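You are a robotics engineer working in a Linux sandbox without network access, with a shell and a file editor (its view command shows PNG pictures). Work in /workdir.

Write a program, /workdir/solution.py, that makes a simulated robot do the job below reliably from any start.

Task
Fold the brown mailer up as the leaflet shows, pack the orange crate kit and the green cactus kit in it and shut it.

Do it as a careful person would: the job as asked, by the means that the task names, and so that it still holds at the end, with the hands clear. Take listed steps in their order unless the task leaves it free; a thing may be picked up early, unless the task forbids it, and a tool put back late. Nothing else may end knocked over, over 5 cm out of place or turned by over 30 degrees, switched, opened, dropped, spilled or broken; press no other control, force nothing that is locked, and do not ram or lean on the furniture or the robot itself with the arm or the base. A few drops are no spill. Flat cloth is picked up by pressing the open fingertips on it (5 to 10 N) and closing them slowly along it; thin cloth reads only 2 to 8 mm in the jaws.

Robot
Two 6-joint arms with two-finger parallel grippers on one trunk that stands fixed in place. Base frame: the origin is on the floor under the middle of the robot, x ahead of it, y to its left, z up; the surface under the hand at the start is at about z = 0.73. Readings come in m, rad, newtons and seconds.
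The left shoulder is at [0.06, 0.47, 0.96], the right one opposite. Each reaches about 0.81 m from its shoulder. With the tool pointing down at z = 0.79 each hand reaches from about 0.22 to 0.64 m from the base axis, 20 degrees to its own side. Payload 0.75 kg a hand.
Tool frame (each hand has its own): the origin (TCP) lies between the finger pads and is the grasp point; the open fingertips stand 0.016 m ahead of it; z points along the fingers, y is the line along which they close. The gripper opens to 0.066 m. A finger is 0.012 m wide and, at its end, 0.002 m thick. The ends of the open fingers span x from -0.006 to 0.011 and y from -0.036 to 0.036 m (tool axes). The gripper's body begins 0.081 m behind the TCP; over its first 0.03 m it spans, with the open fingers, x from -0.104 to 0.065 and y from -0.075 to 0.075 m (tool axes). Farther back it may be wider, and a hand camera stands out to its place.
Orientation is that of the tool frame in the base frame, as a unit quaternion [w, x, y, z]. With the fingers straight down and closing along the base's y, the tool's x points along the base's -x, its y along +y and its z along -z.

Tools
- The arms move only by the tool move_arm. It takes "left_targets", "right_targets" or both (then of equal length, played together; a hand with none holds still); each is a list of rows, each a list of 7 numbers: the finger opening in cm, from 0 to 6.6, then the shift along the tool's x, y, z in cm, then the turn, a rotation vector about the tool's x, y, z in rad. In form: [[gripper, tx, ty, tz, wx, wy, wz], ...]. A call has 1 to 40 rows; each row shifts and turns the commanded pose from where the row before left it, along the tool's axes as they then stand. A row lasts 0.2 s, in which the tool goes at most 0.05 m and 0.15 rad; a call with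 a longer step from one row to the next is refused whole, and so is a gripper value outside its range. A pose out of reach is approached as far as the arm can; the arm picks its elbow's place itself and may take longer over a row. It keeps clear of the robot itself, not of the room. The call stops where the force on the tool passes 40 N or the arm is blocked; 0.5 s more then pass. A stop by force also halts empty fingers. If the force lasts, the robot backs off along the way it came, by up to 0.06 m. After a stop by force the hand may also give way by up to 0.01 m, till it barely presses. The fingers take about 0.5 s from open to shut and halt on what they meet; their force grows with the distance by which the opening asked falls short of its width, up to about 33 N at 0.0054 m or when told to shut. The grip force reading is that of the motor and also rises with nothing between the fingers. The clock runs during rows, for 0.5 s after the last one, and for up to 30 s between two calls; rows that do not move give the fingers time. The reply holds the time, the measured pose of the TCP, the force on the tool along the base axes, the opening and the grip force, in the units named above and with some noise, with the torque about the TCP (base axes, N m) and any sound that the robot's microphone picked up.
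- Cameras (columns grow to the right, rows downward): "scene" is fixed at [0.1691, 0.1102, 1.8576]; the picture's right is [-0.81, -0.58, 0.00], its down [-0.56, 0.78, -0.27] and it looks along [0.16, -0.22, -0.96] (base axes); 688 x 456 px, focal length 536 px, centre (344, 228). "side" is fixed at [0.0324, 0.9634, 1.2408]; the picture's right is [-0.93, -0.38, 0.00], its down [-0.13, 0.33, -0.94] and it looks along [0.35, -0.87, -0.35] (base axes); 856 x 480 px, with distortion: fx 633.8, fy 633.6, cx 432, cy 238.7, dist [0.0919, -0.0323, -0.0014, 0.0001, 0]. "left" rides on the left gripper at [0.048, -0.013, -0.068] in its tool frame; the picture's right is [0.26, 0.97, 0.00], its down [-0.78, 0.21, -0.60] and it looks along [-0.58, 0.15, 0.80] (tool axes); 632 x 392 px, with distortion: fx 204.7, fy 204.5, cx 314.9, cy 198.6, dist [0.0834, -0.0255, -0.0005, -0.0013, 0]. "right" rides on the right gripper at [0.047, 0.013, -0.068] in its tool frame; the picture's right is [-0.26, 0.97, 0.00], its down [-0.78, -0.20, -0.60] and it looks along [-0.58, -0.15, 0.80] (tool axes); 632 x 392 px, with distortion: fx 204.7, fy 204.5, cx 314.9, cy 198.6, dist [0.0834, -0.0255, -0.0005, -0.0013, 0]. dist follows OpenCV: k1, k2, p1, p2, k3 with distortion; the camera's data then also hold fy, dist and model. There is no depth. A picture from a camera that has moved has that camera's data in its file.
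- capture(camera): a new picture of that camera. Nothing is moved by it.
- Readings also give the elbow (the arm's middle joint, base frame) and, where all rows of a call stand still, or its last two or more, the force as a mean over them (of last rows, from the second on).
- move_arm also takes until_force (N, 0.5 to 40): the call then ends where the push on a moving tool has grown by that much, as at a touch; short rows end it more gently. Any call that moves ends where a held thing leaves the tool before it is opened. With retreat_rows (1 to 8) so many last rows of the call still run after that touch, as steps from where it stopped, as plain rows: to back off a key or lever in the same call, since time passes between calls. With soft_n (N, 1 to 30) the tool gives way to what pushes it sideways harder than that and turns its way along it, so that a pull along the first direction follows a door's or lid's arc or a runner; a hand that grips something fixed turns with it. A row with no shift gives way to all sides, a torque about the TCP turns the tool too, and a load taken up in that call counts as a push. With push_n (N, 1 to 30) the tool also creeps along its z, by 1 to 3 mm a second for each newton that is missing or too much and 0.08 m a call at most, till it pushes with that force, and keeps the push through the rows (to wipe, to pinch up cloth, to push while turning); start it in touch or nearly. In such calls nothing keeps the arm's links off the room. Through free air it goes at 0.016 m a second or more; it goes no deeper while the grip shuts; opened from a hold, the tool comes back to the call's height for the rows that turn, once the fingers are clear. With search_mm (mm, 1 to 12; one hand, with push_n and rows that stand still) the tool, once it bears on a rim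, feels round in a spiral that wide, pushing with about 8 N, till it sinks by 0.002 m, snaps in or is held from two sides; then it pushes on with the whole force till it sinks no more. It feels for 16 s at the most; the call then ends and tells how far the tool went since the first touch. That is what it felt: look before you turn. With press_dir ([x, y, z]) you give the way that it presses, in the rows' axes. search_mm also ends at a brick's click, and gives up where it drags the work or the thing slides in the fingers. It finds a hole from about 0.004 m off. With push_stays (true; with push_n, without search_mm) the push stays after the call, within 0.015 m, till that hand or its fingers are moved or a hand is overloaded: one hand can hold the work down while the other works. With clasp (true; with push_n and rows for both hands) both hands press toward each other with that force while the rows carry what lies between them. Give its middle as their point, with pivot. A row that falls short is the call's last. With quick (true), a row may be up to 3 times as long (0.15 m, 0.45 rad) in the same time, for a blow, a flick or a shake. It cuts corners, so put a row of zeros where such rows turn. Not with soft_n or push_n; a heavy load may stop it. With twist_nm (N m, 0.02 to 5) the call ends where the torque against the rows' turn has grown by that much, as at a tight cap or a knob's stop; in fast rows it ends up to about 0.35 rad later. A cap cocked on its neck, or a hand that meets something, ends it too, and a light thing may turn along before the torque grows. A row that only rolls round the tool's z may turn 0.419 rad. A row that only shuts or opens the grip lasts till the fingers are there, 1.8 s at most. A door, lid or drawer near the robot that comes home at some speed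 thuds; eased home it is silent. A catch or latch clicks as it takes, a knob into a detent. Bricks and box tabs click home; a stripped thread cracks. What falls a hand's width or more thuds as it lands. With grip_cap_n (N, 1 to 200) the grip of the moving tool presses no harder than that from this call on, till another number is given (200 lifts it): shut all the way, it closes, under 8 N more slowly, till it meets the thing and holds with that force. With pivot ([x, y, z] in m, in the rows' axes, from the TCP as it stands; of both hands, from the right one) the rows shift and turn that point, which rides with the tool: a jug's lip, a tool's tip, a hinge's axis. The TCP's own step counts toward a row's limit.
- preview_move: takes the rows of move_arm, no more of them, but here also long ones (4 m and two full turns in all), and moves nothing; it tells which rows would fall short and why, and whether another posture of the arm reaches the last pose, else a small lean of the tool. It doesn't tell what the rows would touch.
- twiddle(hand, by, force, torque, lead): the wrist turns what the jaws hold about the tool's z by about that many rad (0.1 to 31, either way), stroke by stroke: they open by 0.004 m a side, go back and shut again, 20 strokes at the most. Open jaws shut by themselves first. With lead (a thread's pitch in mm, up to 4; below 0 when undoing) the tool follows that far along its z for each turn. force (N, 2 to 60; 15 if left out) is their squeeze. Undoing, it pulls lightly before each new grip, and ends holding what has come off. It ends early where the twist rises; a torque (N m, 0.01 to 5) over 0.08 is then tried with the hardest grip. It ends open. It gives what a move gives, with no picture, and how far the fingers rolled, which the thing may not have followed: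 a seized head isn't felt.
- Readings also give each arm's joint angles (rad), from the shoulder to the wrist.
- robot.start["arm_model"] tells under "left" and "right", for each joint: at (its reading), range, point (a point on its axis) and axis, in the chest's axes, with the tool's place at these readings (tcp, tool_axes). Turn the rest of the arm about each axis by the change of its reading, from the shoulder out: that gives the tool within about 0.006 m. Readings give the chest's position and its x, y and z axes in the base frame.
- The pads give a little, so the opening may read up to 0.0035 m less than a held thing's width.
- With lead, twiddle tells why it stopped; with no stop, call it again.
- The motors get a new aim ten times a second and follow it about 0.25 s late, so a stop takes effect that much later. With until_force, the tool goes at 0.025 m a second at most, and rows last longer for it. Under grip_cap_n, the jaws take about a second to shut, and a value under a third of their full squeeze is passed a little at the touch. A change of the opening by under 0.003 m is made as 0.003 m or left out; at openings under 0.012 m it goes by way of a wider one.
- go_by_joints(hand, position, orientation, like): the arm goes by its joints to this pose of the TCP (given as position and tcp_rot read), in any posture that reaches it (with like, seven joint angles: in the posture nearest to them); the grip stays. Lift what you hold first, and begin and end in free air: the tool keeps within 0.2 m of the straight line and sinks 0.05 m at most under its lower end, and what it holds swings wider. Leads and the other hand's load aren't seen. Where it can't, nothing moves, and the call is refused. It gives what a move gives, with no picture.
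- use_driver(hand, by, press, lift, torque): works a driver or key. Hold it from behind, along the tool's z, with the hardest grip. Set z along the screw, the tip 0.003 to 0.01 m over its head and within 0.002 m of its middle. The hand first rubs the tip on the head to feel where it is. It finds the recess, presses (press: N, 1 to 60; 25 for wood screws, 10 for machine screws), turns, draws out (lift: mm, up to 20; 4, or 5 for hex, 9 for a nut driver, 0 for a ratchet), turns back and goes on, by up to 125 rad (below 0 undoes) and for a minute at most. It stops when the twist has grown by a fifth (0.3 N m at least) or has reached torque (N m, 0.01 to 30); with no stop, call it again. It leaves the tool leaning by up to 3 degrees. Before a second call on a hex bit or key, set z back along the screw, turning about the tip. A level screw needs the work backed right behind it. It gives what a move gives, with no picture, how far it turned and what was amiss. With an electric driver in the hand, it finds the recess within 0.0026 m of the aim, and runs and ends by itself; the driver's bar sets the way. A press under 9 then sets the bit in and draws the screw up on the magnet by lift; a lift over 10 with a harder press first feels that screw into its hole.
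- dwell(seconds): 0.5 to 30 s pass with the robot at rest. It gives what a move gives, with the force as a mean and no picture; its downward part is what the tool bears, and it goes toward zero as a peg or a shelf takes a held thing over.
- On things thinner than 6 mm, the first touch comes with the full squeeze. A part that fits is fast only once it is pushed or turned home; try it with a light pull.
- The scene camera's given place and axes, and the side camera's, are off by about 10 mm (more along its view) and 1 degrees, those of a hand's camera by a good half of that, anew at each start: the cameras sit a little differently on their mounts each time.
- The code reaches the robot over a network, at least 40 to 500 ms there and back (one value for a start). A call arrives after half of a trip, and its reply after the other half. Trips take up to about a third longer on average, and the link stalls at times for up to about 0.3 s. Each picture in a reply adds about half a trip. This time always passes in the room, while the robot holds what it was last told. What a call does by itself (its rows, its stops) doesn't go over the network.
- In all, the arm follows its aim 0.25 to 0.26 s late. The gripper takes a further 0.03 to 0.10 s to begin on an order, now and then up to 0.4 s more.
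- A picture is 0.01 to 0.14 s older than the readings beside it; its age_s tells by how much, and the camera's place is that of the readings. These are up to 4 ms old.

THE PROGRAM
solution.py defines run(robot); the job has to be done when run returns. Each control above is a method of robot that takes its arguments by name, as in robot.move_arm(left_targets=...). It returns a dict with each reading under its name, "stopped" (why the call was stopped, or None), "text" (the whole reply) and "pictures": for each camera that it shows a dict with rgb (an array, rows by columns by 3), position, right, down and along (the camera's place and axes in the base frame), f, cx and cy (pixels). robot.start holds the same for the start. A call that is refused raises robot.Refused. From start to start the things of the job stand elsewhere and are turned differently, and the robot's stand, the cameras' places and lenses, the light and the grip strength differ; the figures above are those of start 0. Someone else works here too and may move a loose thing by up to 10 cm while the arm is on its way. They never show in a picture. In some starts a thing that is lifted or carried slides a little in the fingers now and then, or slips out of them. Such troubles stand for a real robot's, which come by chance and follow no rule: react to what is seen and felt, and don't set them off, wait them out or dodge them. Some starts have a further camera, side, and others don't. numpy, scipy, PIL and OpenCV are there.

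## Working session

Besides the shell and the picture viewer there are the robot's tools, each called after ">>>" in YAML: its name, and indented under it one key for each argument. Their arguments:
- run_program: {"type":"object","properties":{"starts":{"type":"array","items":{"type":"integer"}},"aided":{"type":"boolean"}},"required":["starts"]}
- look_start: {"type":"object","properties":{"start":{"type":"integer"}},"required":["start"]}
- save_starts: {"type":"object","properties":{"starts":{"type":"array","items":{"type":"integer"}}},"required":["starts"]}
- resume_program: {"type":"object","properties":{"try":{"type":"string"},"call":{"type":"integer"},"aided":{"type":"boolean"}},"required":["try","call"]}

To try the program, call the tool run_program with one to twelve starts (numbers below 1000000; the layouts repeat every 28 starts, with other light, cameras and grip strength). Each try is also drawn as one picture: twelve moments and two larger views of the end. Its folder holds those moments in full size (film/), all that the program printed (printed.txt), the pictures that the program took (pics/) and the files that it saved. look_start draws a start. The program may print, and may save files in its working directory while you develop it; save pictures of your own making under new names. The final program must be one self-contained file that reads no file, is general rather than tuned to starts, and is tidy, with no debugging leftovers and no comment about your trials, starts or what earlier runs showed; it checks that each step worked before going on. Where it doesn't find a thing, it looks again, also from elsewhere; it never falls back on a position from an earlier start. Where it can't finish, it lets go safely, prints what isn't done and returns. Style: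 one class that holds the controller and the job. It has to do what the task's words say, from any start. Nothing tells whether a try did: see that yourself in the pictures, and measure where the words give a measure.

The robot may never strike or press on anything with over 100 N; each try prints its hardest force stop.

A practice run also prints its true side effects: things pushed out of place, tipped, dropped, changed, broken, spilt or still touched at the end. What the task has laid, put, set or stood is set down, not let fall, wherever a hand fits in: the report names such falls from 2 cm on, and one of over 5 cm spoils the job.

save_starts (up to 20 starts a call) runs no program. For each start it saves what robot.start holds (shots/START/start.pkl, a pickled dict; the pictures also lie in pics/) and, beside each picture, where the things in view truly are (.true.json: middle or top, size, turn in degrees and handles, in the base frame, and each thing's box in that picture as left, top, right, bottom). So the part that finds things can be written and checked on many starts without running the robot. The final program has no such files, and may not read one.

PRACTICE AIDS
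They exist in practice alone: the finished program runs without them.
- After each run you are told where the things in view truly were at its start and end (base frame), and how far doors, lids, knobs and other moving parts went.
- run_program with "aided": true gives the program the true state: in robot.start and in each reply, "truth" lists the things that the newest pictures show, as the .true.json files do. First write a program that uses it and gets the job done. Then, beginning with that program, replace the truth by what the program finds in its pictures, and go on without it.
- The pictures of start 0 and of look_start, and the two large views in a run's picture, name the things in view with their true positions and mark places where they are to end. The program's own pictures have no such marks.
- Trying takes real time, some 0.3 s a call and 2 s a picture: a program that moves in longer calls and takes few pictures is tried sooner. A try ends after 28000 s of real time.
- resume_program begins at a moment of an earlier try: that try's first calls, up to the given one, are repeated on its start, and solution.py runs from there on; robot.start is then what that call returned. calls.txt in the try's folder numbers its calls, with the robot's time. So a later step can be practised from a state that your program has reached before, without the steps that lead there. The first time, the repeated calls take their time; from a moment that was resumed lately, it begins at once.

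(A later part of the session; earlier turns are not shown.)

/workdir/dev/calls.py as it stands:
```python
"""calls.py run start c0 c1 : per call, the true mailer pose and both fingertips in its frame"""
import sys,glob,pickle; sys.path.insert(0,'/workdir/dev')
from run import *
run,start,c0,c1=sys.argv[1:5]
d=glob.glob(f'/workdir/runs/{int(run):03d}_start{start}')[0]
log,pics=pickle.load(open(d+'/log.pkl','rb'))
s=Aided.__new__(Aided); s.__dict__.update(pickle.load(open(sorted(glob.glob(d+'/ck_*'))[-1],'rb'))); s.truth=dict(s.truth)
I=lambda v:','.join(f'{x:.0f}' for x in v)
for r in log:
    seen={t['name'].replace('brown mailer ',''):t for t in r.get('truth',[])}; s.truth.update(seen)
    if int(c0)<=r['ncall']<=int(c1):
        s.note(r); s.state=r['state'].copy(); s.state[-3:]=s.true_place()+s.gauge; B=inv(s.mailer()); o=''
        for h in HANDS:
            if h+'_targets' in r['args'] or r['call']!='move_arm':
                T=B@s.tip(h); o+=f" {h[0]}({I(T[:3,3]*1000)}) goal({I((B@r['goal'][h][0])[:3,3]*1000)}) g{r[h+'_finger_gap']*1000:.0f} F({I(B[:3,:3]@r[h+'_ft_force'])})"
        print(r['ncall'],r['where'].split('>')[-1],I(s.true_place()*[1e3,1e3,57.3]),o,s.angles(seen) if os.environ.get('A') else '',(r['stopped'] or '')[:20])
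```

```bash
cd /workdir; for s in 266 226 247; do echo "-- $s"; awk '/== 11/{p=1} /== 12/{p=0} p' runs/114_start$s/log.txt | grep -E " (back|closed|eased|up|in|clamped) |roll_over" | sed 's/ rfe=[0-9]*//; s/ rw=-[0-9]//; s/fold_side>//' | cut -c1-170; done
```

```text
-- 266
412 616s   back le-4,3,2 g2.0 re3,2,2 g2.0 | 395,-87,-93 tilt2 F=88 B=91 lo=19 lt=59 lfe=84 lbe=82 rbe=89
423 636s   closed le4,2,4 g56.9 re4,-0,1 g2.0 | 392,-90,-92 tilt1 B=92 lo=83 lt=58 lw=-3 lfe=89 lbe=89 rbe=90
424 638s   eased le5,2,5 g57.3 re0,-0,1 g2.0 | 392,-90,-92 tilt2 B=92 lo=83 lt=59 lw=-3 lfe=89 lbe=89 rbe=90
425 638s   eased le5,2,5 g56.9 re1,-0,-0 g2.0 | 392,-90,-92 tilt2 B=92 lo=83 lt=59 lw=-3 lfe=89 lbe=89 rbe=90
426 639s   eased le5,2,6 g56.9 re1,-1,-1 g2.0 | 392,-90,-92 tilt2 B=92 lo=83 lt=59 lw=-3 lfe=89 lbe=89 rbe=90
427 640s   eased le6,2,6 g56.9 re1,-2,-3 g2.0 | 391,-91,-92 tilt2 B=92 lo=83 lt=59 lw=-3 lfe=89 lbe=89 rbe=90
428 641s   eased le6,2,6 g56.9 re2,-2,-4 g2.0 | 391,-91,-92 tilt2 B=92 lo=82 lt=59 lfe=89 lbe=89 rbe=90
429 642s   eased le7,1,6 g56.9 re2,-3,-4 g2.0 | 390,-91,-92 tilt2 B=92 lo=82 lt=59 lfe=89 lbe=89 rbe=90
430 642s   eased le7,2,7 g56.9 re2,-3,-6 g2.0 | 390,-92,-92 tilt2 B=92 lo=82 lt=59 lfe=88 lbe=89 rbe=90
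431 643s   eased le7,2,7 g56.9 re3,-3,-7 g2.0 | 389,-92,-92 tilt2 B=92 lo=81 lt=59 lfe=88 lbe=89 rbe=90
432 644s   eased le7,2,7 g56.9 re3,-4,-7 g2.0 | 389,-93,-93 tilt2 B=91 lo=81 lt=59 lfe=88 lbe=89 rbe=90
433 645s   eased le7,2,7 g56.9 re4,-4,-8 g2.0 | 389,-93,-93 tilt2 B=91 lo=81 lt=59 lfe=88 lbe=89 rbe=90
434 645s   eased le7,2,8 g56.9 re4,-5,-8 g2.0 | 389,-93,-93 tilt2 B=91 lo=80 lt=59 lfe=88 lbe=89 rbe=90
435 646s   eased le7,2,8 g56.9 re4,-5,-8 g2.0 | 389,-93,-93 tilt2 B=90 lo=80 lt=59 lfe=88 lbe=89 rbe=90
436 647s   eased le8,2,8 g56.9 re5,-4,-8 g2.0 | 389,-93,-93 tilt2 B=90 lo=80 lt=59 lfe=88 lbe=89 rbe=90
437 648s   up le8,-6,3 g57.3 re6,-4,-8 g2.0 | 382,-99,-88 tilt2 B=89 lo=90 lt=68 li=6 lfe=90 lbe=90 rbe=94
440 648s look59 roll_over:1892 q0.13 E-4,-3,2 lt~52 li~20 rbe~75 | 382,-99,-89 tilt2 B=89 lo=90 lt=68 li=6 lfe=90 lbe=90 rbe=94
441 657s   up le5,-5,0 g57.3 re4,-5,-7 g2.0 | 372,-106,-81 tilt2 B=89 lo=90 lt=70 li=6 lfe=90 lbe=90 rbe=102
442 660s   in le3,-1,0 g38.2 re7,-4,-6 g2.0 [o90.0 t98.9 tab 49.6,7.1] | 376,-107,-83 tilt2 F=87 B=89 lo=90 lt=99 li=52 lfe=90 lbe=90 rbe=100
443 661s   in le3,2,1 g15.2 re6,-5,-6 g2.0 [o89.3 t73.6 tab 72.7,2.7] | 377,-103,-85 tilt2 F=87 B=88 lo=89 lt=74 li=99 lfe=89 lbe=90 rbe=97
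446 664s   clamped le1,1,-0 g9.0 re4,-5,-6 g2.0 [o89.8 t74.8 tab 81.5,1.9] | 377,-102,-86 tilt2 F=87 B=88 lo=90 lt=75 li=105 lfe=90 lbe=90 rbe=97
464 686s   clamped le-0,0,-0 g8.2 re-0,-1,-0 g41.0 CLICK | 398,-88,-98 F=88 B=88 L=-5 lo=90 lt=82 li=99 lfe=90 lbe=90
-- 226
388 581s   back le-4,4,2 g2.1 re2,3,3 g1.9 | 389,-83,-93 tilt3 F=88 B=91 lo=17 lt=56 li=6 lfe=85 lbe=83 ro=3 rbe=89
399 594s   closed le2,0,2 g57.3 re2,2,2 g1.9 | 388,-85,-92 tilt1 B=92 lo=63 lt=67 li=27 lfe=86 lbe=89 rbe=90
400 595s   eased le2,0,3 g57.3 re0,0,0 g1.9 | 388,-85,-92 tilt2 B=92 lo=62 lt=67 li=27 lfe=86 lbe=89 rbe=90
401 596s   eased le3,0,3 g57.3 re0,0,-1 g1.9 | 388,-85,-92 tilt2 B=92 lo=62 lt=67 li=27 lfe=86 lbe=89 rbe=90
402 597s   eased le3,0,3 g57.3 re1,-1,-1 g1.9 | 387,-85,-92 tilt2 B=92 lo=62 lt=67 li=27 lfe=86 lbe=88 rbe=89
403 598s   eased le3,1,3 g57.3 re2,-1,-2 g1.9 | 387,-85,-92 tilt2 B=92 lo=62 lt=67 li=27 lfe=86 lbe=88 rbe=89
404 598s   eased le3,1,4 g57.3 re2,-1,-3 g1.9 | 387,-86,-92 tilt2 B=92 lo=62 lt=67 li=27 lfe=86 lbe=88 rbe=89
405 599s   eased le3,1,4 g57.3 re2,-1,-4 g1.9 | 386,-86,-92 tilt2 B=92 lo=61 lt=67 li=27 lfe=86 lbe=88 rbe=89
406 600s   eased le3,1,4 g57.3 re2,-2,-5 g1.9 | 386,-86,-93 tilt2 B=92 lo=61 lt=67 li=27 lfe=86 lbe=88 rbe=89
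407 601s   eased le4,1,4 g57.3 re3,-3,-6 g1.9 | 386,-87,-93 tilt2 B=92 lo=60 lt=67 li=27 lfe=86 lbe=88 rbe=89
408 602s   eased le4,1,4 g57.3 re4,-3,-7 g1.9 | 385,-87,-93 tilt2 B=91 lo=59 lt=67 li=27 lfe=86 lbe=88 rbe=89
409 602s   eased le4,1,4 g57.3 re5,-3,-7 g1.9 | 385,-89,-93 tilt1 B=91 lo=58 lt=67 li=28 lfe=86 lbe=88 rbe=89
410 603s   eased le4,1,5 g57.3 re6,-3,-8 g1.9 | 385,-90,-93 tilt1 B=91 lo=57 lt=67 li=28 lfe=86 lbe=88 rbe=89
411 604s   eased le4,1,5 g57.3 re6,-3,-8 g1.9 | 385,-90,-93 tilt1 B=91 lo=57 lt=67 li=28 lfe=86 lbe=88 rbe=89
412 605s   eased le4,1,5 g57.3 re6,-3,-9 g1.9 | 385,-90,-93 tilt2 B=90 lo=57 lt=67 li=28 lfe=86 lbe=87 rbe=89
413 606s   up le5,-7,-1 g57.5 re7,-4,-9 g1.9 | 380,-94,-90 tilt1 B=90 lo=84 lt=60 li=26 lfe=89 lbe=89 rbe=92
416 606s look54 roll_over:1892 q0.16 lw~-11 | 381,-94,-90 tilt1 B=90 lo=84 lt=60 li=26 lfe=89 lbe=89 rbe=92
417 609s   up le5,-7,-2 g57.5 re6,-4,-8 g1.9 | 373,-98,-85 tilt2 B=90 lo=90 lt=57 li=25 lfe=90 lbe=90 rbe=97
418 612s   in le0,-1,-3 g38.2 re8,-3,-7 g1.9 [o88.9 t98.2 tab 52.2,6.6] | 378,-98,-88 tilt2 F=87 B=90 lo=89 lt=98 li=55 lfe=89 lbe=89 rbe=94
   STOPPED roll_over:1899 stopped in row 5 (left hand): the held thing left the tool; the commanded pose is now the 
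420 615s   in le-1,-1,-2 g13.4 re5,-5,-8 g1.9 [o89.6 t70.1 tab 76.3,2.7] | 377,-93,-89 tilt2 F=87 B=90 lo=90 lt=70 li=105 lfe=90 lbe=90 rbe=93
423 618s   clamped le-1,0,-1 g8.8 re3,-6,-7 g1.9 [o89.9 t72.2 tab 81.4,2.2] | 377,-91,-89 tilt2 F=87 B=89 lo=90 lt=72 li=108 lfe=90 lbe=90 rbe=92
441 641s   clamped le-1,-1,-0 g8.4 re1,-1,-2 g40.7 CLICK | 380,-88,-91 F=88 B=89 L=-6 lo=90 lt=81 li=100 lfe=90 lbe=90
-- 247
368 607s   back le-2,0,3 g2.4 re1,2,1 g2.1 | 387,-77,-92 tilt1 F=90 B=92 lo=26 lt=48 li=8 lfe=85 lbe=88 rbe=89
379 623s   closed le2,-0,5 g57.3 re1,2,1 g2.1 | 388,-77,-93 tilt1 B=92 lo=75 lt=51 li=21 lfe=88 lbe=89 rbe=89
380 624s   eased le2,-0,5 g57.4 re0,0,0 g2.1 | 388,-77,-93 tilt1 B=92 lo=74 lt=52 li=22 lfe=88 lbe=89 rbe=89
381 625s   eased le2,-0,6 g57.3 re0,0,-1 g2.1 | 388,-77,-93 tilt1 B=92 lo=74 lt=52 li=22 lfe=88 lbe=89 rbe=89
382 626s   eased le2,-0,6 g57.3 re0,0,-2 g2.1 | 388,-77,-93 tilt1 B=92 lo=74 lt=52 li=22 lfe=88 lbe=89 rbe=89
383 627s   eased le3,-0,6 g57.3 re1,0,-3 g2.1 | 388,-77,-93 tilt1 B=92 lo=74 lt=52 li=22 lfe=88 lbe=89 rbe=89
384 628s   eased le3,0,6 g57.3 re1,-0,-4 g2.1 | 388,-78,-93 tilt2 B=92 lo=74 lt=52 li=22 lfe=88 lbe=89 rbe=89
385 629s   eased le3,0,7 g57.3 re2,-1,-4 g2.0 | 387,-78,-93 tilt2 B=92 lo=74 lt=52 li=22 lfe=88 lbe=89 rbe=89
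386 630s   eased le3,0,7 g57.3 re3,-1,-5 g2.0 | 387,-79,-93 tilt1 B=92 lo=73 lt=52 li=22 lfe=88 lbe=89 rbe=89
387 630s   eased le3,0,7 g57.3 re3,-2,-6 g2.0 | 386,-80,-93 tilt1 B=92 lo=72 lt=52 li=22 lfe=88 lbe=89 rbe=89
388 631s   eased le4,0,7 g57.3 re4,-2,-7 g2.0 | 386,-80,-93 tilt1 B=92 lo=72 lt=52 li=22 lfe=88 lbe=89 rbe=89
389 632s   eased le4,0,8 g57.3 re4,-2,-8 g2.0 | 385,-81,-93 tilt1 B=92 lo=71 lt=52 li=22 lfe=88 lbe=89 rbe=89
390 633s   eased le4,1,8 g57.3 re5,-3,-9 g2.0 | 385,-82,-93 tilt1 B=92 lo=70 lt=52 li=22 lfe=88 lbe=89 rbe=89
391 634s   eased le4,1,8 g57.3 re5,-3,-9 g2.0 | 385,-82,-93 tilt1 B=91 lo=70 lt=52 li=22 lfe=88 lbe=88 rbe=89
392 635s   eased le4,1,8 g57.3 re6,-3,-9 g2.0 | 385,-82,-94 tilt1 B=91 lo=70 lt=52 li=22 lfe=88 lbe=88 rbe=89
393 636s   eased le4,1,8 g57.3 re6,-3,-10 g2.0 | 385,-82,-94 tilt1 B=90 lo=70 lt=52 li=22 lfe=88 lbe=88 rbe=89
394 638s   up le7,-9,1 g57.7 re7,-3,-9 g2.1 | 380,-87,-90 tilt1 B=90 lo=84 lt=57 li=25 lfe=89 lbe=89 rbe=93
397 638s look47 roll_over:1892 q0.19 E-3,3,1  | 380,-87,-90 tilt1 B=90 lo=85 lt=57 li=25 lfe=89 lbe=89 rbe=93
398 642s   up le5,-8,-0 g57.5 re6,-3,-9 g2.1 | 375,-90,-86 tilt2 B=90 lo=87 lt=56 li=25 lfe=89 lbe=89 rbe=96
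399 645s   in le1,-2,-1 g38.2 re8,-3,-8 g2.1 [o88.9 t98.2 tab 51.2,7.1] | 379,-89,-89 tilt2 F=89 B=90 lo=89 lt=98 li=54 lfe=89 lbe=89 rbe=93
400 646s   in le2,-2,-1 g16.0 re5,-4,-8 g2.1 [o89.3 t74.3 tab 72.1,2.7] | 379,-84,-90 tilt2 F=89 B=89 lo=89 lt=74 li=98 lfe=90 lbe=90 rbe=91
403 650s   clamped le0,-1,0 g9.2 re4,-4,-8 g2.1 [o90.0 t69.8 tab 81.4,2.4] | 378,-84,-90 tilt2 F=89 B=89 lo=90 lt=70 li=110 lfe=90 lbe=90 rbe=92
421 675s   clamped le0,-0,-0 g8.5 re1,-2,-1 g41.0 CLICK | 386,-81,-95 F=89 B=89 L=-6 lo=90 lt=80 li=100 lfe=90 lbe=90
```

```bash
cd /workdir; A=1 python3 dev/calls.py 114 224 398 405 | cut -c1-260; python3 dev/calls.py 114 266 436 443 | cut -c1-200; sed -n 1,75p dev/dry.py | cut -c1-260
```

```text
398 ease_ear:1829 379,-101,-93  r(84,19,32) goal(79,22,40) g2 F(-4,4,-1) B=90 lo=58 lt=65 li=27 lfe=86 lbe=87 rw=-3 rfe=87 rbe=89 
399 roll_over:1888 374,-106,-90  l(-70,-13,67) goal(-78,-5,64) g57 F(-11,-7,4) r(81,20,32) goal(75,23,40) g2 F(-4,5,-0) B=90 lo=87 lt=54 li=24 lfe=89 lbe=89 rw=-3 rfe=87 rbe=93 
403 roll_over:1893 367,-110,-85  l(-66,-14,64) goal(-71,-5,64) g57 F(7,5,-3) r(79,20,33) goal(74,24,40) g2 F(-0,2,-0) B=90 lo=90 lt=55 li=24 lfe=90 lbe=90 rw=-3 rfe=87 rbe=98 
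404 roll_over:1899 383,-115,-94  l(-79,-11,31) goal(-79,-26,21) g38 F(-14,-6,9) r(83,20,30) goal(65,19,40) g2 F(2,2,0) F=87 B=90 lo=89 lt=91 li=59 lfe=89 lbe=89 rw=-3 rfe=87 rbe=91 
405 try_move:1240 385,-114,-94  l(-73,-10,38) goal(-78,-12,31) g38 F(-5,-2,-2) r(85,19,31) goal(84,18,30) g2 F(1,-2,5) F=87 B=91 lo=88 lt=88 li=49 lfe=89 lbe=89 rw=-3 rfe=87 rbe=89 
436 ease_ear:1829 389,-93,-93  r(86,16,33) goal(82,20,42) g2 F(-5,5,-2)  
437 roll_over:1888 382,-99,-88  l(-64,-7,67) goal(-72,0,64) g57 F(-12,-6,3) r(82,16,34) goal(77,20,42) g2 F(-1,2,-0)  
441 roll_over:1893 372,-106,-81  l(-65,-8,64) goal(-69,-3,64) g57 F(10,6,-4) r(77,17,35) goal(74,22,42) g2 F(1,1,-0)  
442 roll_over:1899 376,-107,-83  l(-73,-3,22) goal(-76,-1,21) g38 F(-14,-5,5) r(78,16,35) goal(72,21,42) g2 F(-3,3,-1)  
443 roll_over:1899 377,-103,-85  l(-81,-3,21) goal(-84,-5,21) g15 F(15,4,-1) r(80,17,36) goal(75,22,42) g2 F(-3,3,0)  
"""dry run of the whole job: python3 dev/dry.py start first last"""
import sys,os,json,glob; sys.path.insert(0,'/workdir/dev')
from geo import *
import traceback
import core; core.match_kit=lambda n,v,a,r:(0,a)
class D(Dry,Packer):
    def grip(s,h,g,cap=200):
        s.goal[h]=(s.goal[h][0],g,s.goal[h][2]); s.heard+='click' if s.clicky else ''
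        s.readings[h+'_finger_gap']=g if g else .009 if traceback.extract_stack()[-2].name=="clamp_side" else s.width if cap<50 else .002; return s.readings[h+'_finger_gap']
    clicky=False; width=.009
    def tamp(s,h): s.clicky=True; Packer.tamp(s,h); s.clicky=False
    def look(s,*n): return [None]*3
    def lag(s,h): return 0
    def locate_kit(s,n): s.width=KITS[n][1]; return s.kits.setdefault(n,getattr(s,"drawn",None))
    def draw_in(s,n): print("   draw_in",n); s.drawn=shifted(s.kits[n],[-.045,0,0]); Packer.draw_in(s,n)
    def find_kit(s,n,h,near): return near
    def in_box(s,n): return s.berth(n)
    def lid_down(s): return True
    def ease_ear(s,h): s.fold['back']=88
    def take(s,h,n,k,g,a):
        if abs(a[2,2])<.92 or apart(g,a)[1]>.01: print('   pulled',h,n,k[:2,3]*1000,'slope',round(np.degrees(np.arcsin(-g[2,2]))),'end',round(g[1,3]*1000),'askew',round(np.degrees(apart(g,a)[1])))
        Packer.take(s,h,n,k,g,a)
    def resync(s,h): pass
    def view(s,h): return None
    def slide(s,h,by): s.last=h; return Packer.slide(s,h,by)
    def calibrate(s):
        for l,r in zip(*map(s.viewpoints,HANDS)): s.fly(gap=OPEN,left=l,right=r)
        print('   views',[int((s.viewpoints(h)[0]-s.spot(h,*VIEWS[0],WORK))[1,3]*1000) for h in HANDS],int((s.mailer()-WORK)[1,3]*1000))
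        return True
    def find_mailer(s): s.step_aside(*HANDS); return True
    def withdraw(s): raise SystemExit('withdraw')
    def probe(s,t):
        if 'mishap' in t: print(t)
for n in map(int,sys.argv[1].split(',')):
    d=D(R0(n)); d.verbose=bool(os.environ.get('V'))
    T={t['name']:t for f in glob.glob(f'/workdir/shots/{n}/pics/*.true.json') for t in json.load(open(f))['things']}
    m=T['brown mailer']; d.begin(*m['centre'][:2],m['yaw'])
    for k in KITS:
        t=next(t for a,t in T.items() if a.startswith(k)); d.kits[k]=pose([t["centre"][0]+float(os.environ.get("DX",0)),t["centre"][1],TABLE],turn(2,t['yaw']-90))
    for i,(what,*step) in enumerate(d.steps()):
        if int(sys.argv[2])<=i<=int(sys.argv[3]):
            KITS_PARKED[:]=[1]*(3<=i<13); r=d.rows; d.attempt(what,*step); print(f'== {n}: {i} {what} {(d.rows-r)*.2:.0f}s')
    if os.environ.get('SHOW'): d.show(*map(int,os.environ['SHOW'].split(',')))
```

```bash
cd /workdir && cmp solution.py solution_115.py && echo same && wc -l solution.py && python3 -m py_compile solution.py && echo compiled && grep -n -i -E "start [0-9]|trial|run [0-9]|debug|open\(|imwrite|pickle|truth|TODO" solution.py | head -20
```

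```text
same
2226 solution.py
compiled
```

```bash
cd /workdir && ls && ls src dev && wc -l src/* && grep -n "    def " solution.py
```

```text
__pycache__
dev
pics
runs
shots
solution.py
solution_115.py
src
src_110
src_112
src_113
src_114
src_115
start0
tmp
dev:
D
DF
DR
DRY
K
L
LG
__pycache__
build.py
cal.py
calls.py
cmd.py
core.py
data.py
dbg.py
dry.py
ed.py
exp1.py
exp10.py
exp11.py
exp12.py
exp13.py
exp14.py
exp15.py
exp16.py
exp17.py
exp18.py
exp19.py
exp2.py
exp20.py
exp21.py
exp22.py
exp23.py
exp24.py
exp25.py
exp26.py
exp27.py
exp28.py
exp29.py
exp3.py
exp30.py
exp31.py
exp32.py
exp33.py
exp34.py
exp35.py
exp36.py
exp37.py
exp38.py
exp4.py
exp5.py
exp6.py
exp7.py
exp8.py
exp9.py
farkits.py
final.py
flat.py
geo.py
kin.py
kitlik.py
latch.py
lib.py
lim.py
looks.py
mock.py
moved.py
pics.py
run.py
show.py
solution_dev.py
tile.py
tips.py
trail.py
trail2.py
trail3.py
trk.py

src:
a_base.py
b_mailer.py
c_vision.py
d_edges.py
e_labels.py
l_init.py
m_motion.py
n_seeing.py
n_tracking.py
o_hands.py
p_blank.py
q_kits.py
r_walls.py
s_sides.py
v_lid.py
x_job.py
   159 src/a_base.py
   102 src/b_mailer.py
   129 src/c_vision.py
   215 src/d_edges.py
    66 src/e_labels.py
    17 src/l_init.py
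   150 src/m_motion.py
    92 src/n_seeing.py
    73 src/n_tracking.py
   213 src/o_hands.py
   119 src/p_blank.py
   208 src/q_kits.py
   201 src/r_walls.py
   267 src/s_sides.py
   127 src/v_lid.py
    67 src/x_job.py
  2205 total
259:    def bar(x0, x1, y0, y1):
658:    def cover(left, right, near, far):
670:    def total(image, kernel):
751:    def __init__(self, robot):
770:    def setup_arms(self):
782:    def note(self, reply):
788:    def read_tcp(self, hand):
792:    def tip(self, hand, joints=None, state=None):
798:    def sampled(self, hand, keys, speed, spin):
814:    def aims(self, hand, rows):
828:    def move(self, speed=0.2, spin=0.65, rest=0, free=False, grip=None, **paths):
847:    def play(self, stations, hands, grip):
887:    def grip(self, hand, gap, cap=200):
893:    def resync(self, hand):
904:    def lag(self, hand):
907:    def at_ease(self, hand, frame, bend=0.35):
913:    def reaching(self, hand, point, roll, steepest):
922:    def capture(self, camera):
931:    def camera_pose(self, picture, state=None):
938:    def mailer(self, state=None):
942:    def derivative(self, function, *parts):
950:    def correct(self, jacobian, miss, noise):
957:    def doubt(self, shift, degrees):
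963:    def find_blank(self, picture, anywhere):
972:    def measure_flat(self, picture, guess=None):
974:        def blank(state):
977:        def deviation(state):
998:    def measure_fingers(self, pictures):
1002:        def tips(state):
1005:        def expected(state):
1014:    def robot_parts(self, hand):
1023:    def view(self, camera):
1037:    def look(self, *names):
1044:    def track(self, views, names):
1049:        def fit(start, fold, slack):
1082:    def spot(self, hand, point, azimuth=180, slope=90, roll=90, frame=None):
1088:    def toward(self, hand, vector):
1092:    def beside(self, hand, frame, *by):
1095:    def angle(self, hand, name):
1098:    def on(self, hand, name, point, change):
1104:    def nip(self, hand, name, point, heading, change=(), up=1, back=0, lift=0):
1113:    def route(self, hand, frames):
1130:    def fly(self, gap=None, rest=0, **goals):
1136:    def stand_by(self, *hands):
1146:    def hold(self, hand, point, *tool, gap=0, force=16):
1153:    def lift(self, *hands, by=60):
1157:    def press(self, hand, force):
1163:    def slide(self, hand, by):
1181:    def drag(self, hand, place, within=0.012):
1189:    def square(self, hand):
1206:    def pinch(self, hand):
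1210:    def swinger(self, hand, name, place, roll, slope=79):
1217:        def key(radius, angle, height=0.0, push=0.0, gap=OPEN, down=0.0):
1224:    def braced(self, hand, *keys, share=0.65):
1229:    def pry(self, hand, key, reach, degrees, squeeze):
1242:    def crease(self, hand, name, point, heading, up, top, rest, upright=0):
1247:        def at(angle, back=0, drawn=0):
1261:    def try_move(self, **paths):
1269:    def withdraw(self):
1290:    def step_aside(self, *hands, place=ASIDE[0]):
1293:    def find_mailer(self):
1305:    def viewpoints(self, hand):
1311:    def calibrate(self):
1330:    def in_place(self):
1334:    def place_blank(self):
1350:    def press_blank(self, points, swing, share):
1355:        def tracks():
1359:        def in_reach():
1383:    def in_step(paths):
1395:    def grasps(self, hand, kit, ways=PLAIN_WAYS[:1]):
1400:    def find_kit(self, name, hand, near):
1406:    def locate_kit(self, name):
1423:    def in_box(self, name):
1432:    def take(self, hand, name, kit, grasp, approach):
1442:    def seize(self, hand, name, grasp):
1447:    def holds(self, hand, name):
1450:    def set_down(self, hand, name, frame):
1457:    def put_away(self):
1468:    def parking(self, hand, name, grasp):
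1478:    def draw_in(self, name):
1490:    def park(self, name):
1517:    def park_kits(self):
1522:    def bring_box(self):
1532:    def berth(self, name):
1536:    def aligned(self, kit):
1542:    def fetch(self, name):
1559:    def reseat(self, name, kit):
1569:    def seated(self, name, kit):
1572:    def pack(self, name):
1588:    def lift_lid(self):
1590:        def handle(back, gap=0, depth=22):
1626:    def lever_front(self):
1628:        def edge(radius, height=0, **force):
1631:        def tilted(angle, gap=0.065):
1664:    def fold_back(self):
1666:        def at(angle, x=48):
1689:    def fold_front(self):
1691:        def at(angle, gap=OPEN, off=0, depth=14):
1700:        def push(angle):
1726:    def hold_floor(self, hand, x, y, slope, place, within):
1734:    def leave_floor(self, hand):
1738:    def fold_ears(self, hand):
1755:    def fold_ear(self, hand, wall):
1758:        def at(angle, *by):
1779:    def raise_side(self, hand):
1781:        def under(outer, top, inner, along):
1786:        def edge():
1811:    def side_raised(self, hand):
1814:    def on_strip(self, hand, outer, slope, back=0, gap=0, push=0):
1820:    def curl_side(self, hand):
1822:        def at(*key, **more):
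1835:    def let_side_go(self, hand):
1844:    def hold_upright(self, hand, wall, force):
1851:        def at(angle, height=0):
1868:    def ease_ear(self, hand):
1877:    def leave_ear(self, hand):
1883:    def stand_walls(self, hand):
1900:    def across_side(self, hand, pad, slope, gap, force=(0, 0)):
1907:    def behind_side(self, hand, outer, slope, below, push):
1912:    def astride_side(self, hand, height, slope, gap, down=2.0, inward=0.0):
1915:    def close_side(self, hand):
1924:    def roll_over(self, hand):
1941:    def clamp_side(self, hand, height=22, lean=0):
1948:    def rock(self, hand):
1950:        def at(lean, force):
1959:    def carry(self, hand, place):
1968:    def tamp(self, hand):
1979:    def latch(self, hand):
1994:    def fold_side(self, hand):
2036:    def hold_rim(self, hand):
2050:    def leave_rim(self, hand):
2055:    def fold_wing(self, hand):
2059:        def at(x, ahead, gap):
2079:    def bend_tuck(self, hand):
2088:    def astride(self, hand, middle, lean, gap, force=(0, 0)):
2093:    def tuck_in(self, hand):
2097:        def lean(slope):
2100:        def key(slope, along, ahead, gap, inward=0.0, forward=0.0):
2105:        def caged(slope):
2123:    def on_lid(self, hand, slope, lean, gap, force):
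2128:    def lid_down(self):
2144:    def shut_lid(self, hand):
2164:    def steps(self):
2186:    def recover(self):
2196:    def attempt(self, what, step, *arguments):
2213:    def run(self):
```

```bash
cd /workdir && sed -n 1,120p solution.py
```

```text
"""Folds a flat mailer into a box, packs the orange and the green kit into it and shuts it.

The arms and cameras are first calibrated on the flat blank. From then on a model of the mailer's panels is fitted to
the pictures before and after each fold, and a step whose check fails is done again from where things then stand.
One hand always steadies the light box while the other folds. Forces are applied by aiming the soft joints beyond
what they touch. Lengths are in metres, but in millimetres where they belong to the mailer or a kit.
"""
import re
from itertools import product

import cv2
import numpy as np
from scipy.spatial.transform import Rotation

inv = np.linalg.inv
norm = np.linalg.norm
rad = np.radians


# --- The robot, and poses -------------------------------------------------------------------------

HANDS = ("left", "right")
SIDE = {"left": -1, "right": 1}      # which end of the mailer a hand works at
OTHER = {"left": "right", "right": "left"}
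TABLE = 0.73

# The arm: link lengths, and how its soft joints give and stick.
UPPER_ARM, FOREARM, HAND, UPPER_ARM_BEND = 0.3058, 0.3, 0.1998, 0.1974
FINGERTIP = np.array([0.003, 0.0, 0.0163])                      # from the TCP
GIVE = 1 / np.array([43.0, 265.0, 227.0, 78.0, 37.0, 10.4])     # rad per N m
STICK = np.array([5.5, 11.0, 9.0, 0.0, 4.0, 0.0]) / 1000        # rad
OPEN = 0.066
LOWEST_ELBOW = 1.2 + UPPER_ARM_BEND                             # from upright, near the end of joint 2
PLATE = np.array([0.18, np.inf, 0.835])                         # the robot's own plate: up to this x and z
# The gripper's rail and the cameras on it, as blocks in the fingertips' frame (mm): two corners of each.
BODY = [((-23, -75, -131), (17, 75, -97)), ((-110, -22, -166), (-62, 22, -100)), ((34, -25, -104), (60, 25, -80))]


def rot(vector):
    return cv2.Rodrigues(np.array(vector, float))[0]


def rotvec(matrix):
    return Rotation.from_matrix(matrix).as_rotvec()


def turn(axis, degrees):
    """Rotation about x, y or z (axis 0, 1 or 2)."""
    return rot(np.eye(3)[axis] * rad(degrees))


def facing(azimuth, slope, roll):
    """A tool that points toward an azimuth and down by a slope. At roll 0 its camera is underneath."""
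    return turn(2, azimuth) @ turn(1, 90 + slope) @ turn(2, roll)


def pose(position=(0, 0, 0), rotation=np.eye(3)):
    result = np.eye(4)
    result[:3, :3], result[:3, 3] = rotation, position
    return result


def nudge(six):
    return pose(six[:3], rot(six[3:]))


def apply(frame, points):
    return np.asarray(points) @ frame[:3, :3].T + frame[:3, 3]


def shifted(frame, by):
    return pose(frame[:3, 3] + by, frame[:3, :3])


def between(a, b, share):
    swing = rotvec(a[:3, :3].T @ b[:3, :3])
    return pose(a[:3, 3] + share * (b - a)[:3, 3], a[:3, :3] @ rot(share * swing))


def apart(a, b):
    """Distance and angle between two poses."""
    return norm((b - a)[:3, 3]), norm(rotvec(a[:3, :3].T @ b[:3, :3]))


def unit(vector):
    return np.asarray(vector, float) / norm(vector)


def mm(*values):
    return np.array(values, float) / 1000


def ray(degrees):
    return np.array([np.cos(rad(degrees)), np.sin(rad(degrees))])


def raised(frame, height):
    return shifted(frame, mm(0, 0, height))


def expect(condition, trouble):
    if not condition:
        raise RuntimeError(trouble)


def wrap(angle):
    return (angle + np.pi) % (2 * np.pi) - np.pi


def block(ends, gap=0.0, count=4):
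    """A grid of points that fills a block of the gripper."""
    return np.stack(np.meshgrid(*np.linspace(*ends, count).T), -1).reshape(-1, 3) / 1000 + [0, gap / 2, 0]


def plate_room(frame):
    """How far the gripper stays from the robot's plate, its nearest point, and the way out from there."""
    points = apply(frame, np.vstack([block(part, count=6) for part in BODY]))
    nearest = points[(points - PLATE).max(1).argmin()]
    return (nearest - PLATE).max(), nearest, np.eye(3)[(nearest - PLATE).argmax()]
```

```bash
cd /workdir && sed -n 1076,1290p solution.py
```

```text
            self.fold.update(dict.fromkeys(self.flat, 0.0))
            self.last_seen = dict(self.fold)
        return shape is not None

    # --- What the hands can do with card ----------------------------------------------------------

    def spot(self, hand, point, azimuth=180, slope=90, roll=90, frame=None):
        """A fingertip pose in the mailer's frame (mm, degrees), given for the right hand, mirrored for the left."""
        mirror = np.diag([SIDE[hand], 1, 1])
        tool = mirror @ facing(azimuth, slope, roll) @ np.diag([1, SIDE[hand], 1])
        return (self.mailer() if frame is None else frame) @ pose(mirror @ mm(*point), tool)

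    def toward(self, hand, vector):
        """A direction in the mailer's frame, given for the right hand, in base axes."""
        return self.mailer()[:3, :3] @ np.multiply(vector, [SIDE[hand], 1, 1])

    def beside(self, hand, frame, *by):
        return shifted(frame, self.toward(hand, mm(*by)))

    def angle(self, hand, name):
        return self.fold[own(hand, name)]

    def on(self, hand, name, point, change):
        """Where a point of a panel (mm, in the flat blank) goes if some creases change; all as for the right hand."""
        mirror = np.array([SIDE[hand], 1, 1])
        fold = self.fold | {own(hand, key): angle for key, angle in change.items()}
        return folded(own(hand, name), point * mirror, fold) * mirror

    def nip(self, hand, name, point, heading, change=(), up=1, back=0, lift=0):
        """A pose with the pads on a panel's faces and the fingers pointing along a heading in its plane."""
        mirror = np.diag([SIDE[hand], 1, 1])
        along, across = np.r_[ray(heading), 0], np.array([0, 0, up])
        tool = mirror @ np.c_[np.cross(across, along), across, along] @ np.diag([1, SIDE[hand], 1])
        fold = self.fold | {own(hand, key): angle for key, angle in dict(change).items()}
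        place = mirror @ (mm(*point, 1.5 + lift) - along * back / 1000)
        return self.mailer() @ panel_frames(fold)[own(hand, name)] @ pose(place, tool)

    def route(self, hand, frames):
        """These poses, with more between them so that the wrist's joints turn evenly and it never passes straight."""
        back = inv(self.shoulder[hand])
        last = self.goal[hand][0]
        q = inverse(back @ last, self.planned[hand])
        for frame in frames:
            end = inverse(back @ frame)
            count = int(np.abs(end - q)[3:].max() / 0.4) + 1
            for share in np.arange(1, count) / count:
                here, joints = back @ between(last, frame, share), q + share * (end - q)
                for _ in range(6):
                    here[:3, :3] = between(here, forward(joints)[0], 0.6)[:3, :3]
                    joints[:3] = inverse(here)[:3]
                yield self.shoulder[hand] @ pose(here[:3, 3], forward(joints)[0][:3, :3])
            yield frame
            last, q = frame, end

    def fly(self, gap=None, rest=0, **goals):
        """A move through free air."""
        paths = {h: [(frame, gap) for frame in self.route(h, g if isinstance(g, list) else [g])]
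                 for h, g in goals.items()}
        self.move(speed=0.24, spin=0.72, rest=rest, free=True, **paths)

    def stand_by(self, *hands):
        """Takes hands to where they are clear of the mailer and see it."""
        distance, angle = apart(self.mailer(), WORK)
        frame = self.mailer() if distance < 0.09 and angle < 0.35 else WORK
        self.fly(gap=0.04, **{h: self.spot(h, (190, -10, 160), 180, 72, 60, frame) for h in hands})
        for hand in hands:
            if self.lag(hand) > 0.007:
                self.resync(hand)
                self.move(**{hand: self.goal[hand]})

    def hold(self, hand, point, *tool, gap=0, force=16):
        """Presses the fingertips on the card that lies flat, after a last look from above."""
        self.fly(gap=gap, **{hand: raised(self.spot(hand, (*point, 3), *tool), 30)})
        self.look()
        frame = self.spot(hand, (*point, 3), *tool)
        self.move(speed=0.06, **{hand: [frame, (frame, gap, [0, 0, -force])]})

    def lift(self, *hands, by=60):
        """Takes the force off, then rises."""
        self.move(speed=0.15, **{h: [self.goal[h][0], raised(self.goal[h][0], by)] for h in hands})

    def press(self, hand, force):
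        """Presses down anew where the fingertips have got to, so that no sideways strain stays in the arm."""
        frame = self.goal[hand][0]
        frame = shifted(frame, (self.tip(hand) - frame)[:3, 3] * [1, 1, 0])
        self.move(speed=0.06, **{hand: [frame, raised(frame, 3), frame, (frame, None, force)]})

    def slide(self, hand, by):
        """Slides what the hand presses on, with a lighter touch and making up for what friction holds back.

        Returns how far the fingertips went.
        """
        frame, gap, force = self.goal[hand]
        start, end, pull = self.tip(hand), shifted(frame, by), 12 * (0.3 * unit(by) - [0, 0, 1])
        self.move(speed=0.1, **{hand: [(frame, gap, pull), (end, gap, pull)]})
        for _ in range(2):
            short, jacobian = (by - (self.tip(hand) - start)[:3, 3]) * [1, 1, 0], forward(self.joints[hand])[1]
            if norm(short) > 0.003:
                more = np.linalg.solve(jacobian * GIVE @ jacobian.T, short) * [1, 1, 0]
                pull = pull + more * min(1, 3 / norm(more))
                self.move(rest=1, **{hand: (end, gap, pull)})
        went = (self.tip(hand) - start)[:2, 3]
        self.press(hand, force)
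        return went

    def drag(self, hand, place, within=0.012):
        """Slides the mailer, under the hand that holds it, to a place that it is too far from."""
        way = place - self.state[PART["mailer"]][:2]
        if norm(way) > within:
            self.state[PART["mailer"]][:2] += self.slide(hand, np.r_[way, 0])
            self.doubt(0.004 + 0.05 * norm(way), 2 + 20 * norm(way))
            self.look()

    def square(self, hand):
        """Turns the mailer square about the other hand's fingertips, by the side flap that still lies flat."""
        holder = OTHER[hand]
        if apart(self.mailer(), WORK)[1] < rad(3.5) or own(hand, "inner") not in self.flat:
            return
        self.hold(hand, (175, 0), 180, 80, 90, force=12)
        frame, gap, force = self.goal[holder]
        self.move(**{holder: (frame, gap, force / 2)})
        swing, pivot = rot([0, 0, rad(-90) - self.state[PART["mailer"]][2]]), self.tip(holder)[:3, 3]
        lever = self.tip(hand)[:3, 3] - pivot
        self.slide(hand, swing @ lever - lever)
        self.press(holder, force)
        self.lift(hand, by=90)
        self.state[PART["mailer"]] = *(pivot + swing @ (self.mailer()[:3, 3] - pivot))[:2], rad(-90)
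        self.doubt(0.005, 4)
        self.look()

    def pinch(self, hand):
        """Shuts the jaws. Returns whether there is one layer of card between them."""
        return 0.0008 < self.grip(hand, 0) < 0.004

    def swinger(self, hand, name, place, roll, slope=79):
        """Makes key frames that put the outer pad's tip under a panel, at a radius and angle about its crease."""
        _, point, axis, _ = PANELS[own("right", name)]
        out = np.array([-axis[1], axis[0], 0])
        crease = np.r_[point + place * np.abs(axis), 0]
        azimuth = np.degrees(np.arctan2(-out[1], -out[0]))

        def key(radius, angle, height=0.0, push=0.0, gap=OPEN, down=0.0):
            root, tip = self.on(hand, name, crease + np.outer([0, radius], out), {name: angle})
            frame = self.spot(hand, tip + [0, 0, height], azimuth, slope, roll)
            across = frame[:3, 1] * np.sign(frame[2, 1])
            return shifted(frame, across * gap / 2), gap, self.toward(hand, push * unit(root - tip) - [0, 0, down])
        return key

    def braced(self, hand, *keys, share=0.65):
        """Paths for both hands: while one pushes along these key frames, the one that holds the mailer pushes back."""
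        frame, gap, force = self.goal[OTHER[hand]]
        return {hand: list(keys), OTHER[hand]: [(frame, gap, np.r_[-share * key[2][:2], force[2]]) for key in keys]}

    def pry(self, hand, key, reach, degrees, squeeze):
        """Lifts a flat panel by its edge: the pad stands on the table, presses on the edge and swings up with it."""
        self.fly(gap=OPEN, **{hand: key(reach + 7, 0, 25)[0]})
        self.look()
        self.move(speed=0.04, **{hand: [key(reach + 7, 0), key(reach + 7, 0, down=9)]})
        self.move(**self.braced(hand, *[key(reach, 0, push=share * squeeze, down=down)
                                        for share, down in ((0.25, 6), (0.5, 4), (0.75, 3), (1, 2), (1, 1))]))
        swing = [key(reach, angle, 0, 8) for angle in np.linspace(10, degrees, int(degrees / 6))]
        self.move(**self.braced(hand, key(reach, 2, 0, squeeze), key(reach, 5, 0, 9), *swing))
        degrees += min(np.degrees(self.lag(hand) / reach * 1000), 20)
        self.move(**self.braced(hand, key(reach, degrees, 0, 8), key(reach, degrees), key(reach + 10, degrees, 4),
                                key(reach + 20, degrees, 8)))

    def crease(self, hand, name, point, heading, up, top, rest, upright=0):
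        """Takes a flap of the lid by its faces, bends it to `top` and follows it as it springs back to `rest`.

        Meanwhile the back wall may be drawn upright by some degrees.
        """
        def at(angle, back=0, drawn=0):
            return self.nip(hand, name, point, heading, {name: angle, "back": self.fold["back"] + drawn}, up, back)

        self.fly(gap=0.04, **{hand: at(self.angle(hand, name), 60)})
        self.look(own(hand, name))
        start = self.angle(hand, name)
        self.move(speed=0.12, **{hand: [at(start, 50), at(start)]})
        expect(self.pinch(hand), f"the jaws missed the {name}")
        there, back = np.linspace([start, 0, 0], [top, 0, upright], 9), np.linspace([top, 0, upright], [rest, 0, 0], 5)
        self.move(speed=0.08, **{hand: [at(*key) for key in (*there, *back)]})
        self.fold[own(hand, name)] = rest
        self.grip(hand, 0.03)
        self.move(speed=0.15, **{hand: at(rest, 60)})

    def try_move(self, **paths):
        """A move that need not get all the way. Returns whether it did."""
        try:
            self.move(**paths)
        except RuntimeError:
            return False
        return True

    def withdraw(self):
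        """Lets go of everything and backs both hands out, along their fingers, to above the mailer."""
        self.on_rim.clear()
        if self.held:
            self.put_away()
        self.try_move(**{h: self.tip(h) for h in HANDS})
        gaps = {h: min(max(self.goal[h][1], self.readings[h + "_finger_gap"] + 0.008), OPEN) for h in HANDS}
        self.try_move(rest=2, **{h: (self.goal[h][0], gaps[h]) for h in HANDS})
        for hand in sorted(HANDS, key=lambda h: -self.tip(h)[2, 3]):
            frame = self.goal[hand][0]
            here = apply(inv(self.mailer()), frame[:3, 3])
            if abs(here[0]) < 0.17 or here[2] < 0.1:
                back = np.clip((0.11 - here[2]) / max(-frame[2, 2], 0.1), 0.05, 0.11)
                frame = frame @ pose([0, 0, -back])
                frame = shifted(frame, [0, 0, max(TABLE + 0.11 - frame[2, 3], 0)])
                self.try_move(speed=0.1, **{hand: frame})
            self.try_move(**{hand: shifted(frame, [0, -SIDE[hand] * 0.06, 0.02])})
        self.stand_by(*HANDS)

    # --- The flat blank ---------------------------------------------------------------------------

    def step_aside(self, *hands, place=ASIDE[0]):
```

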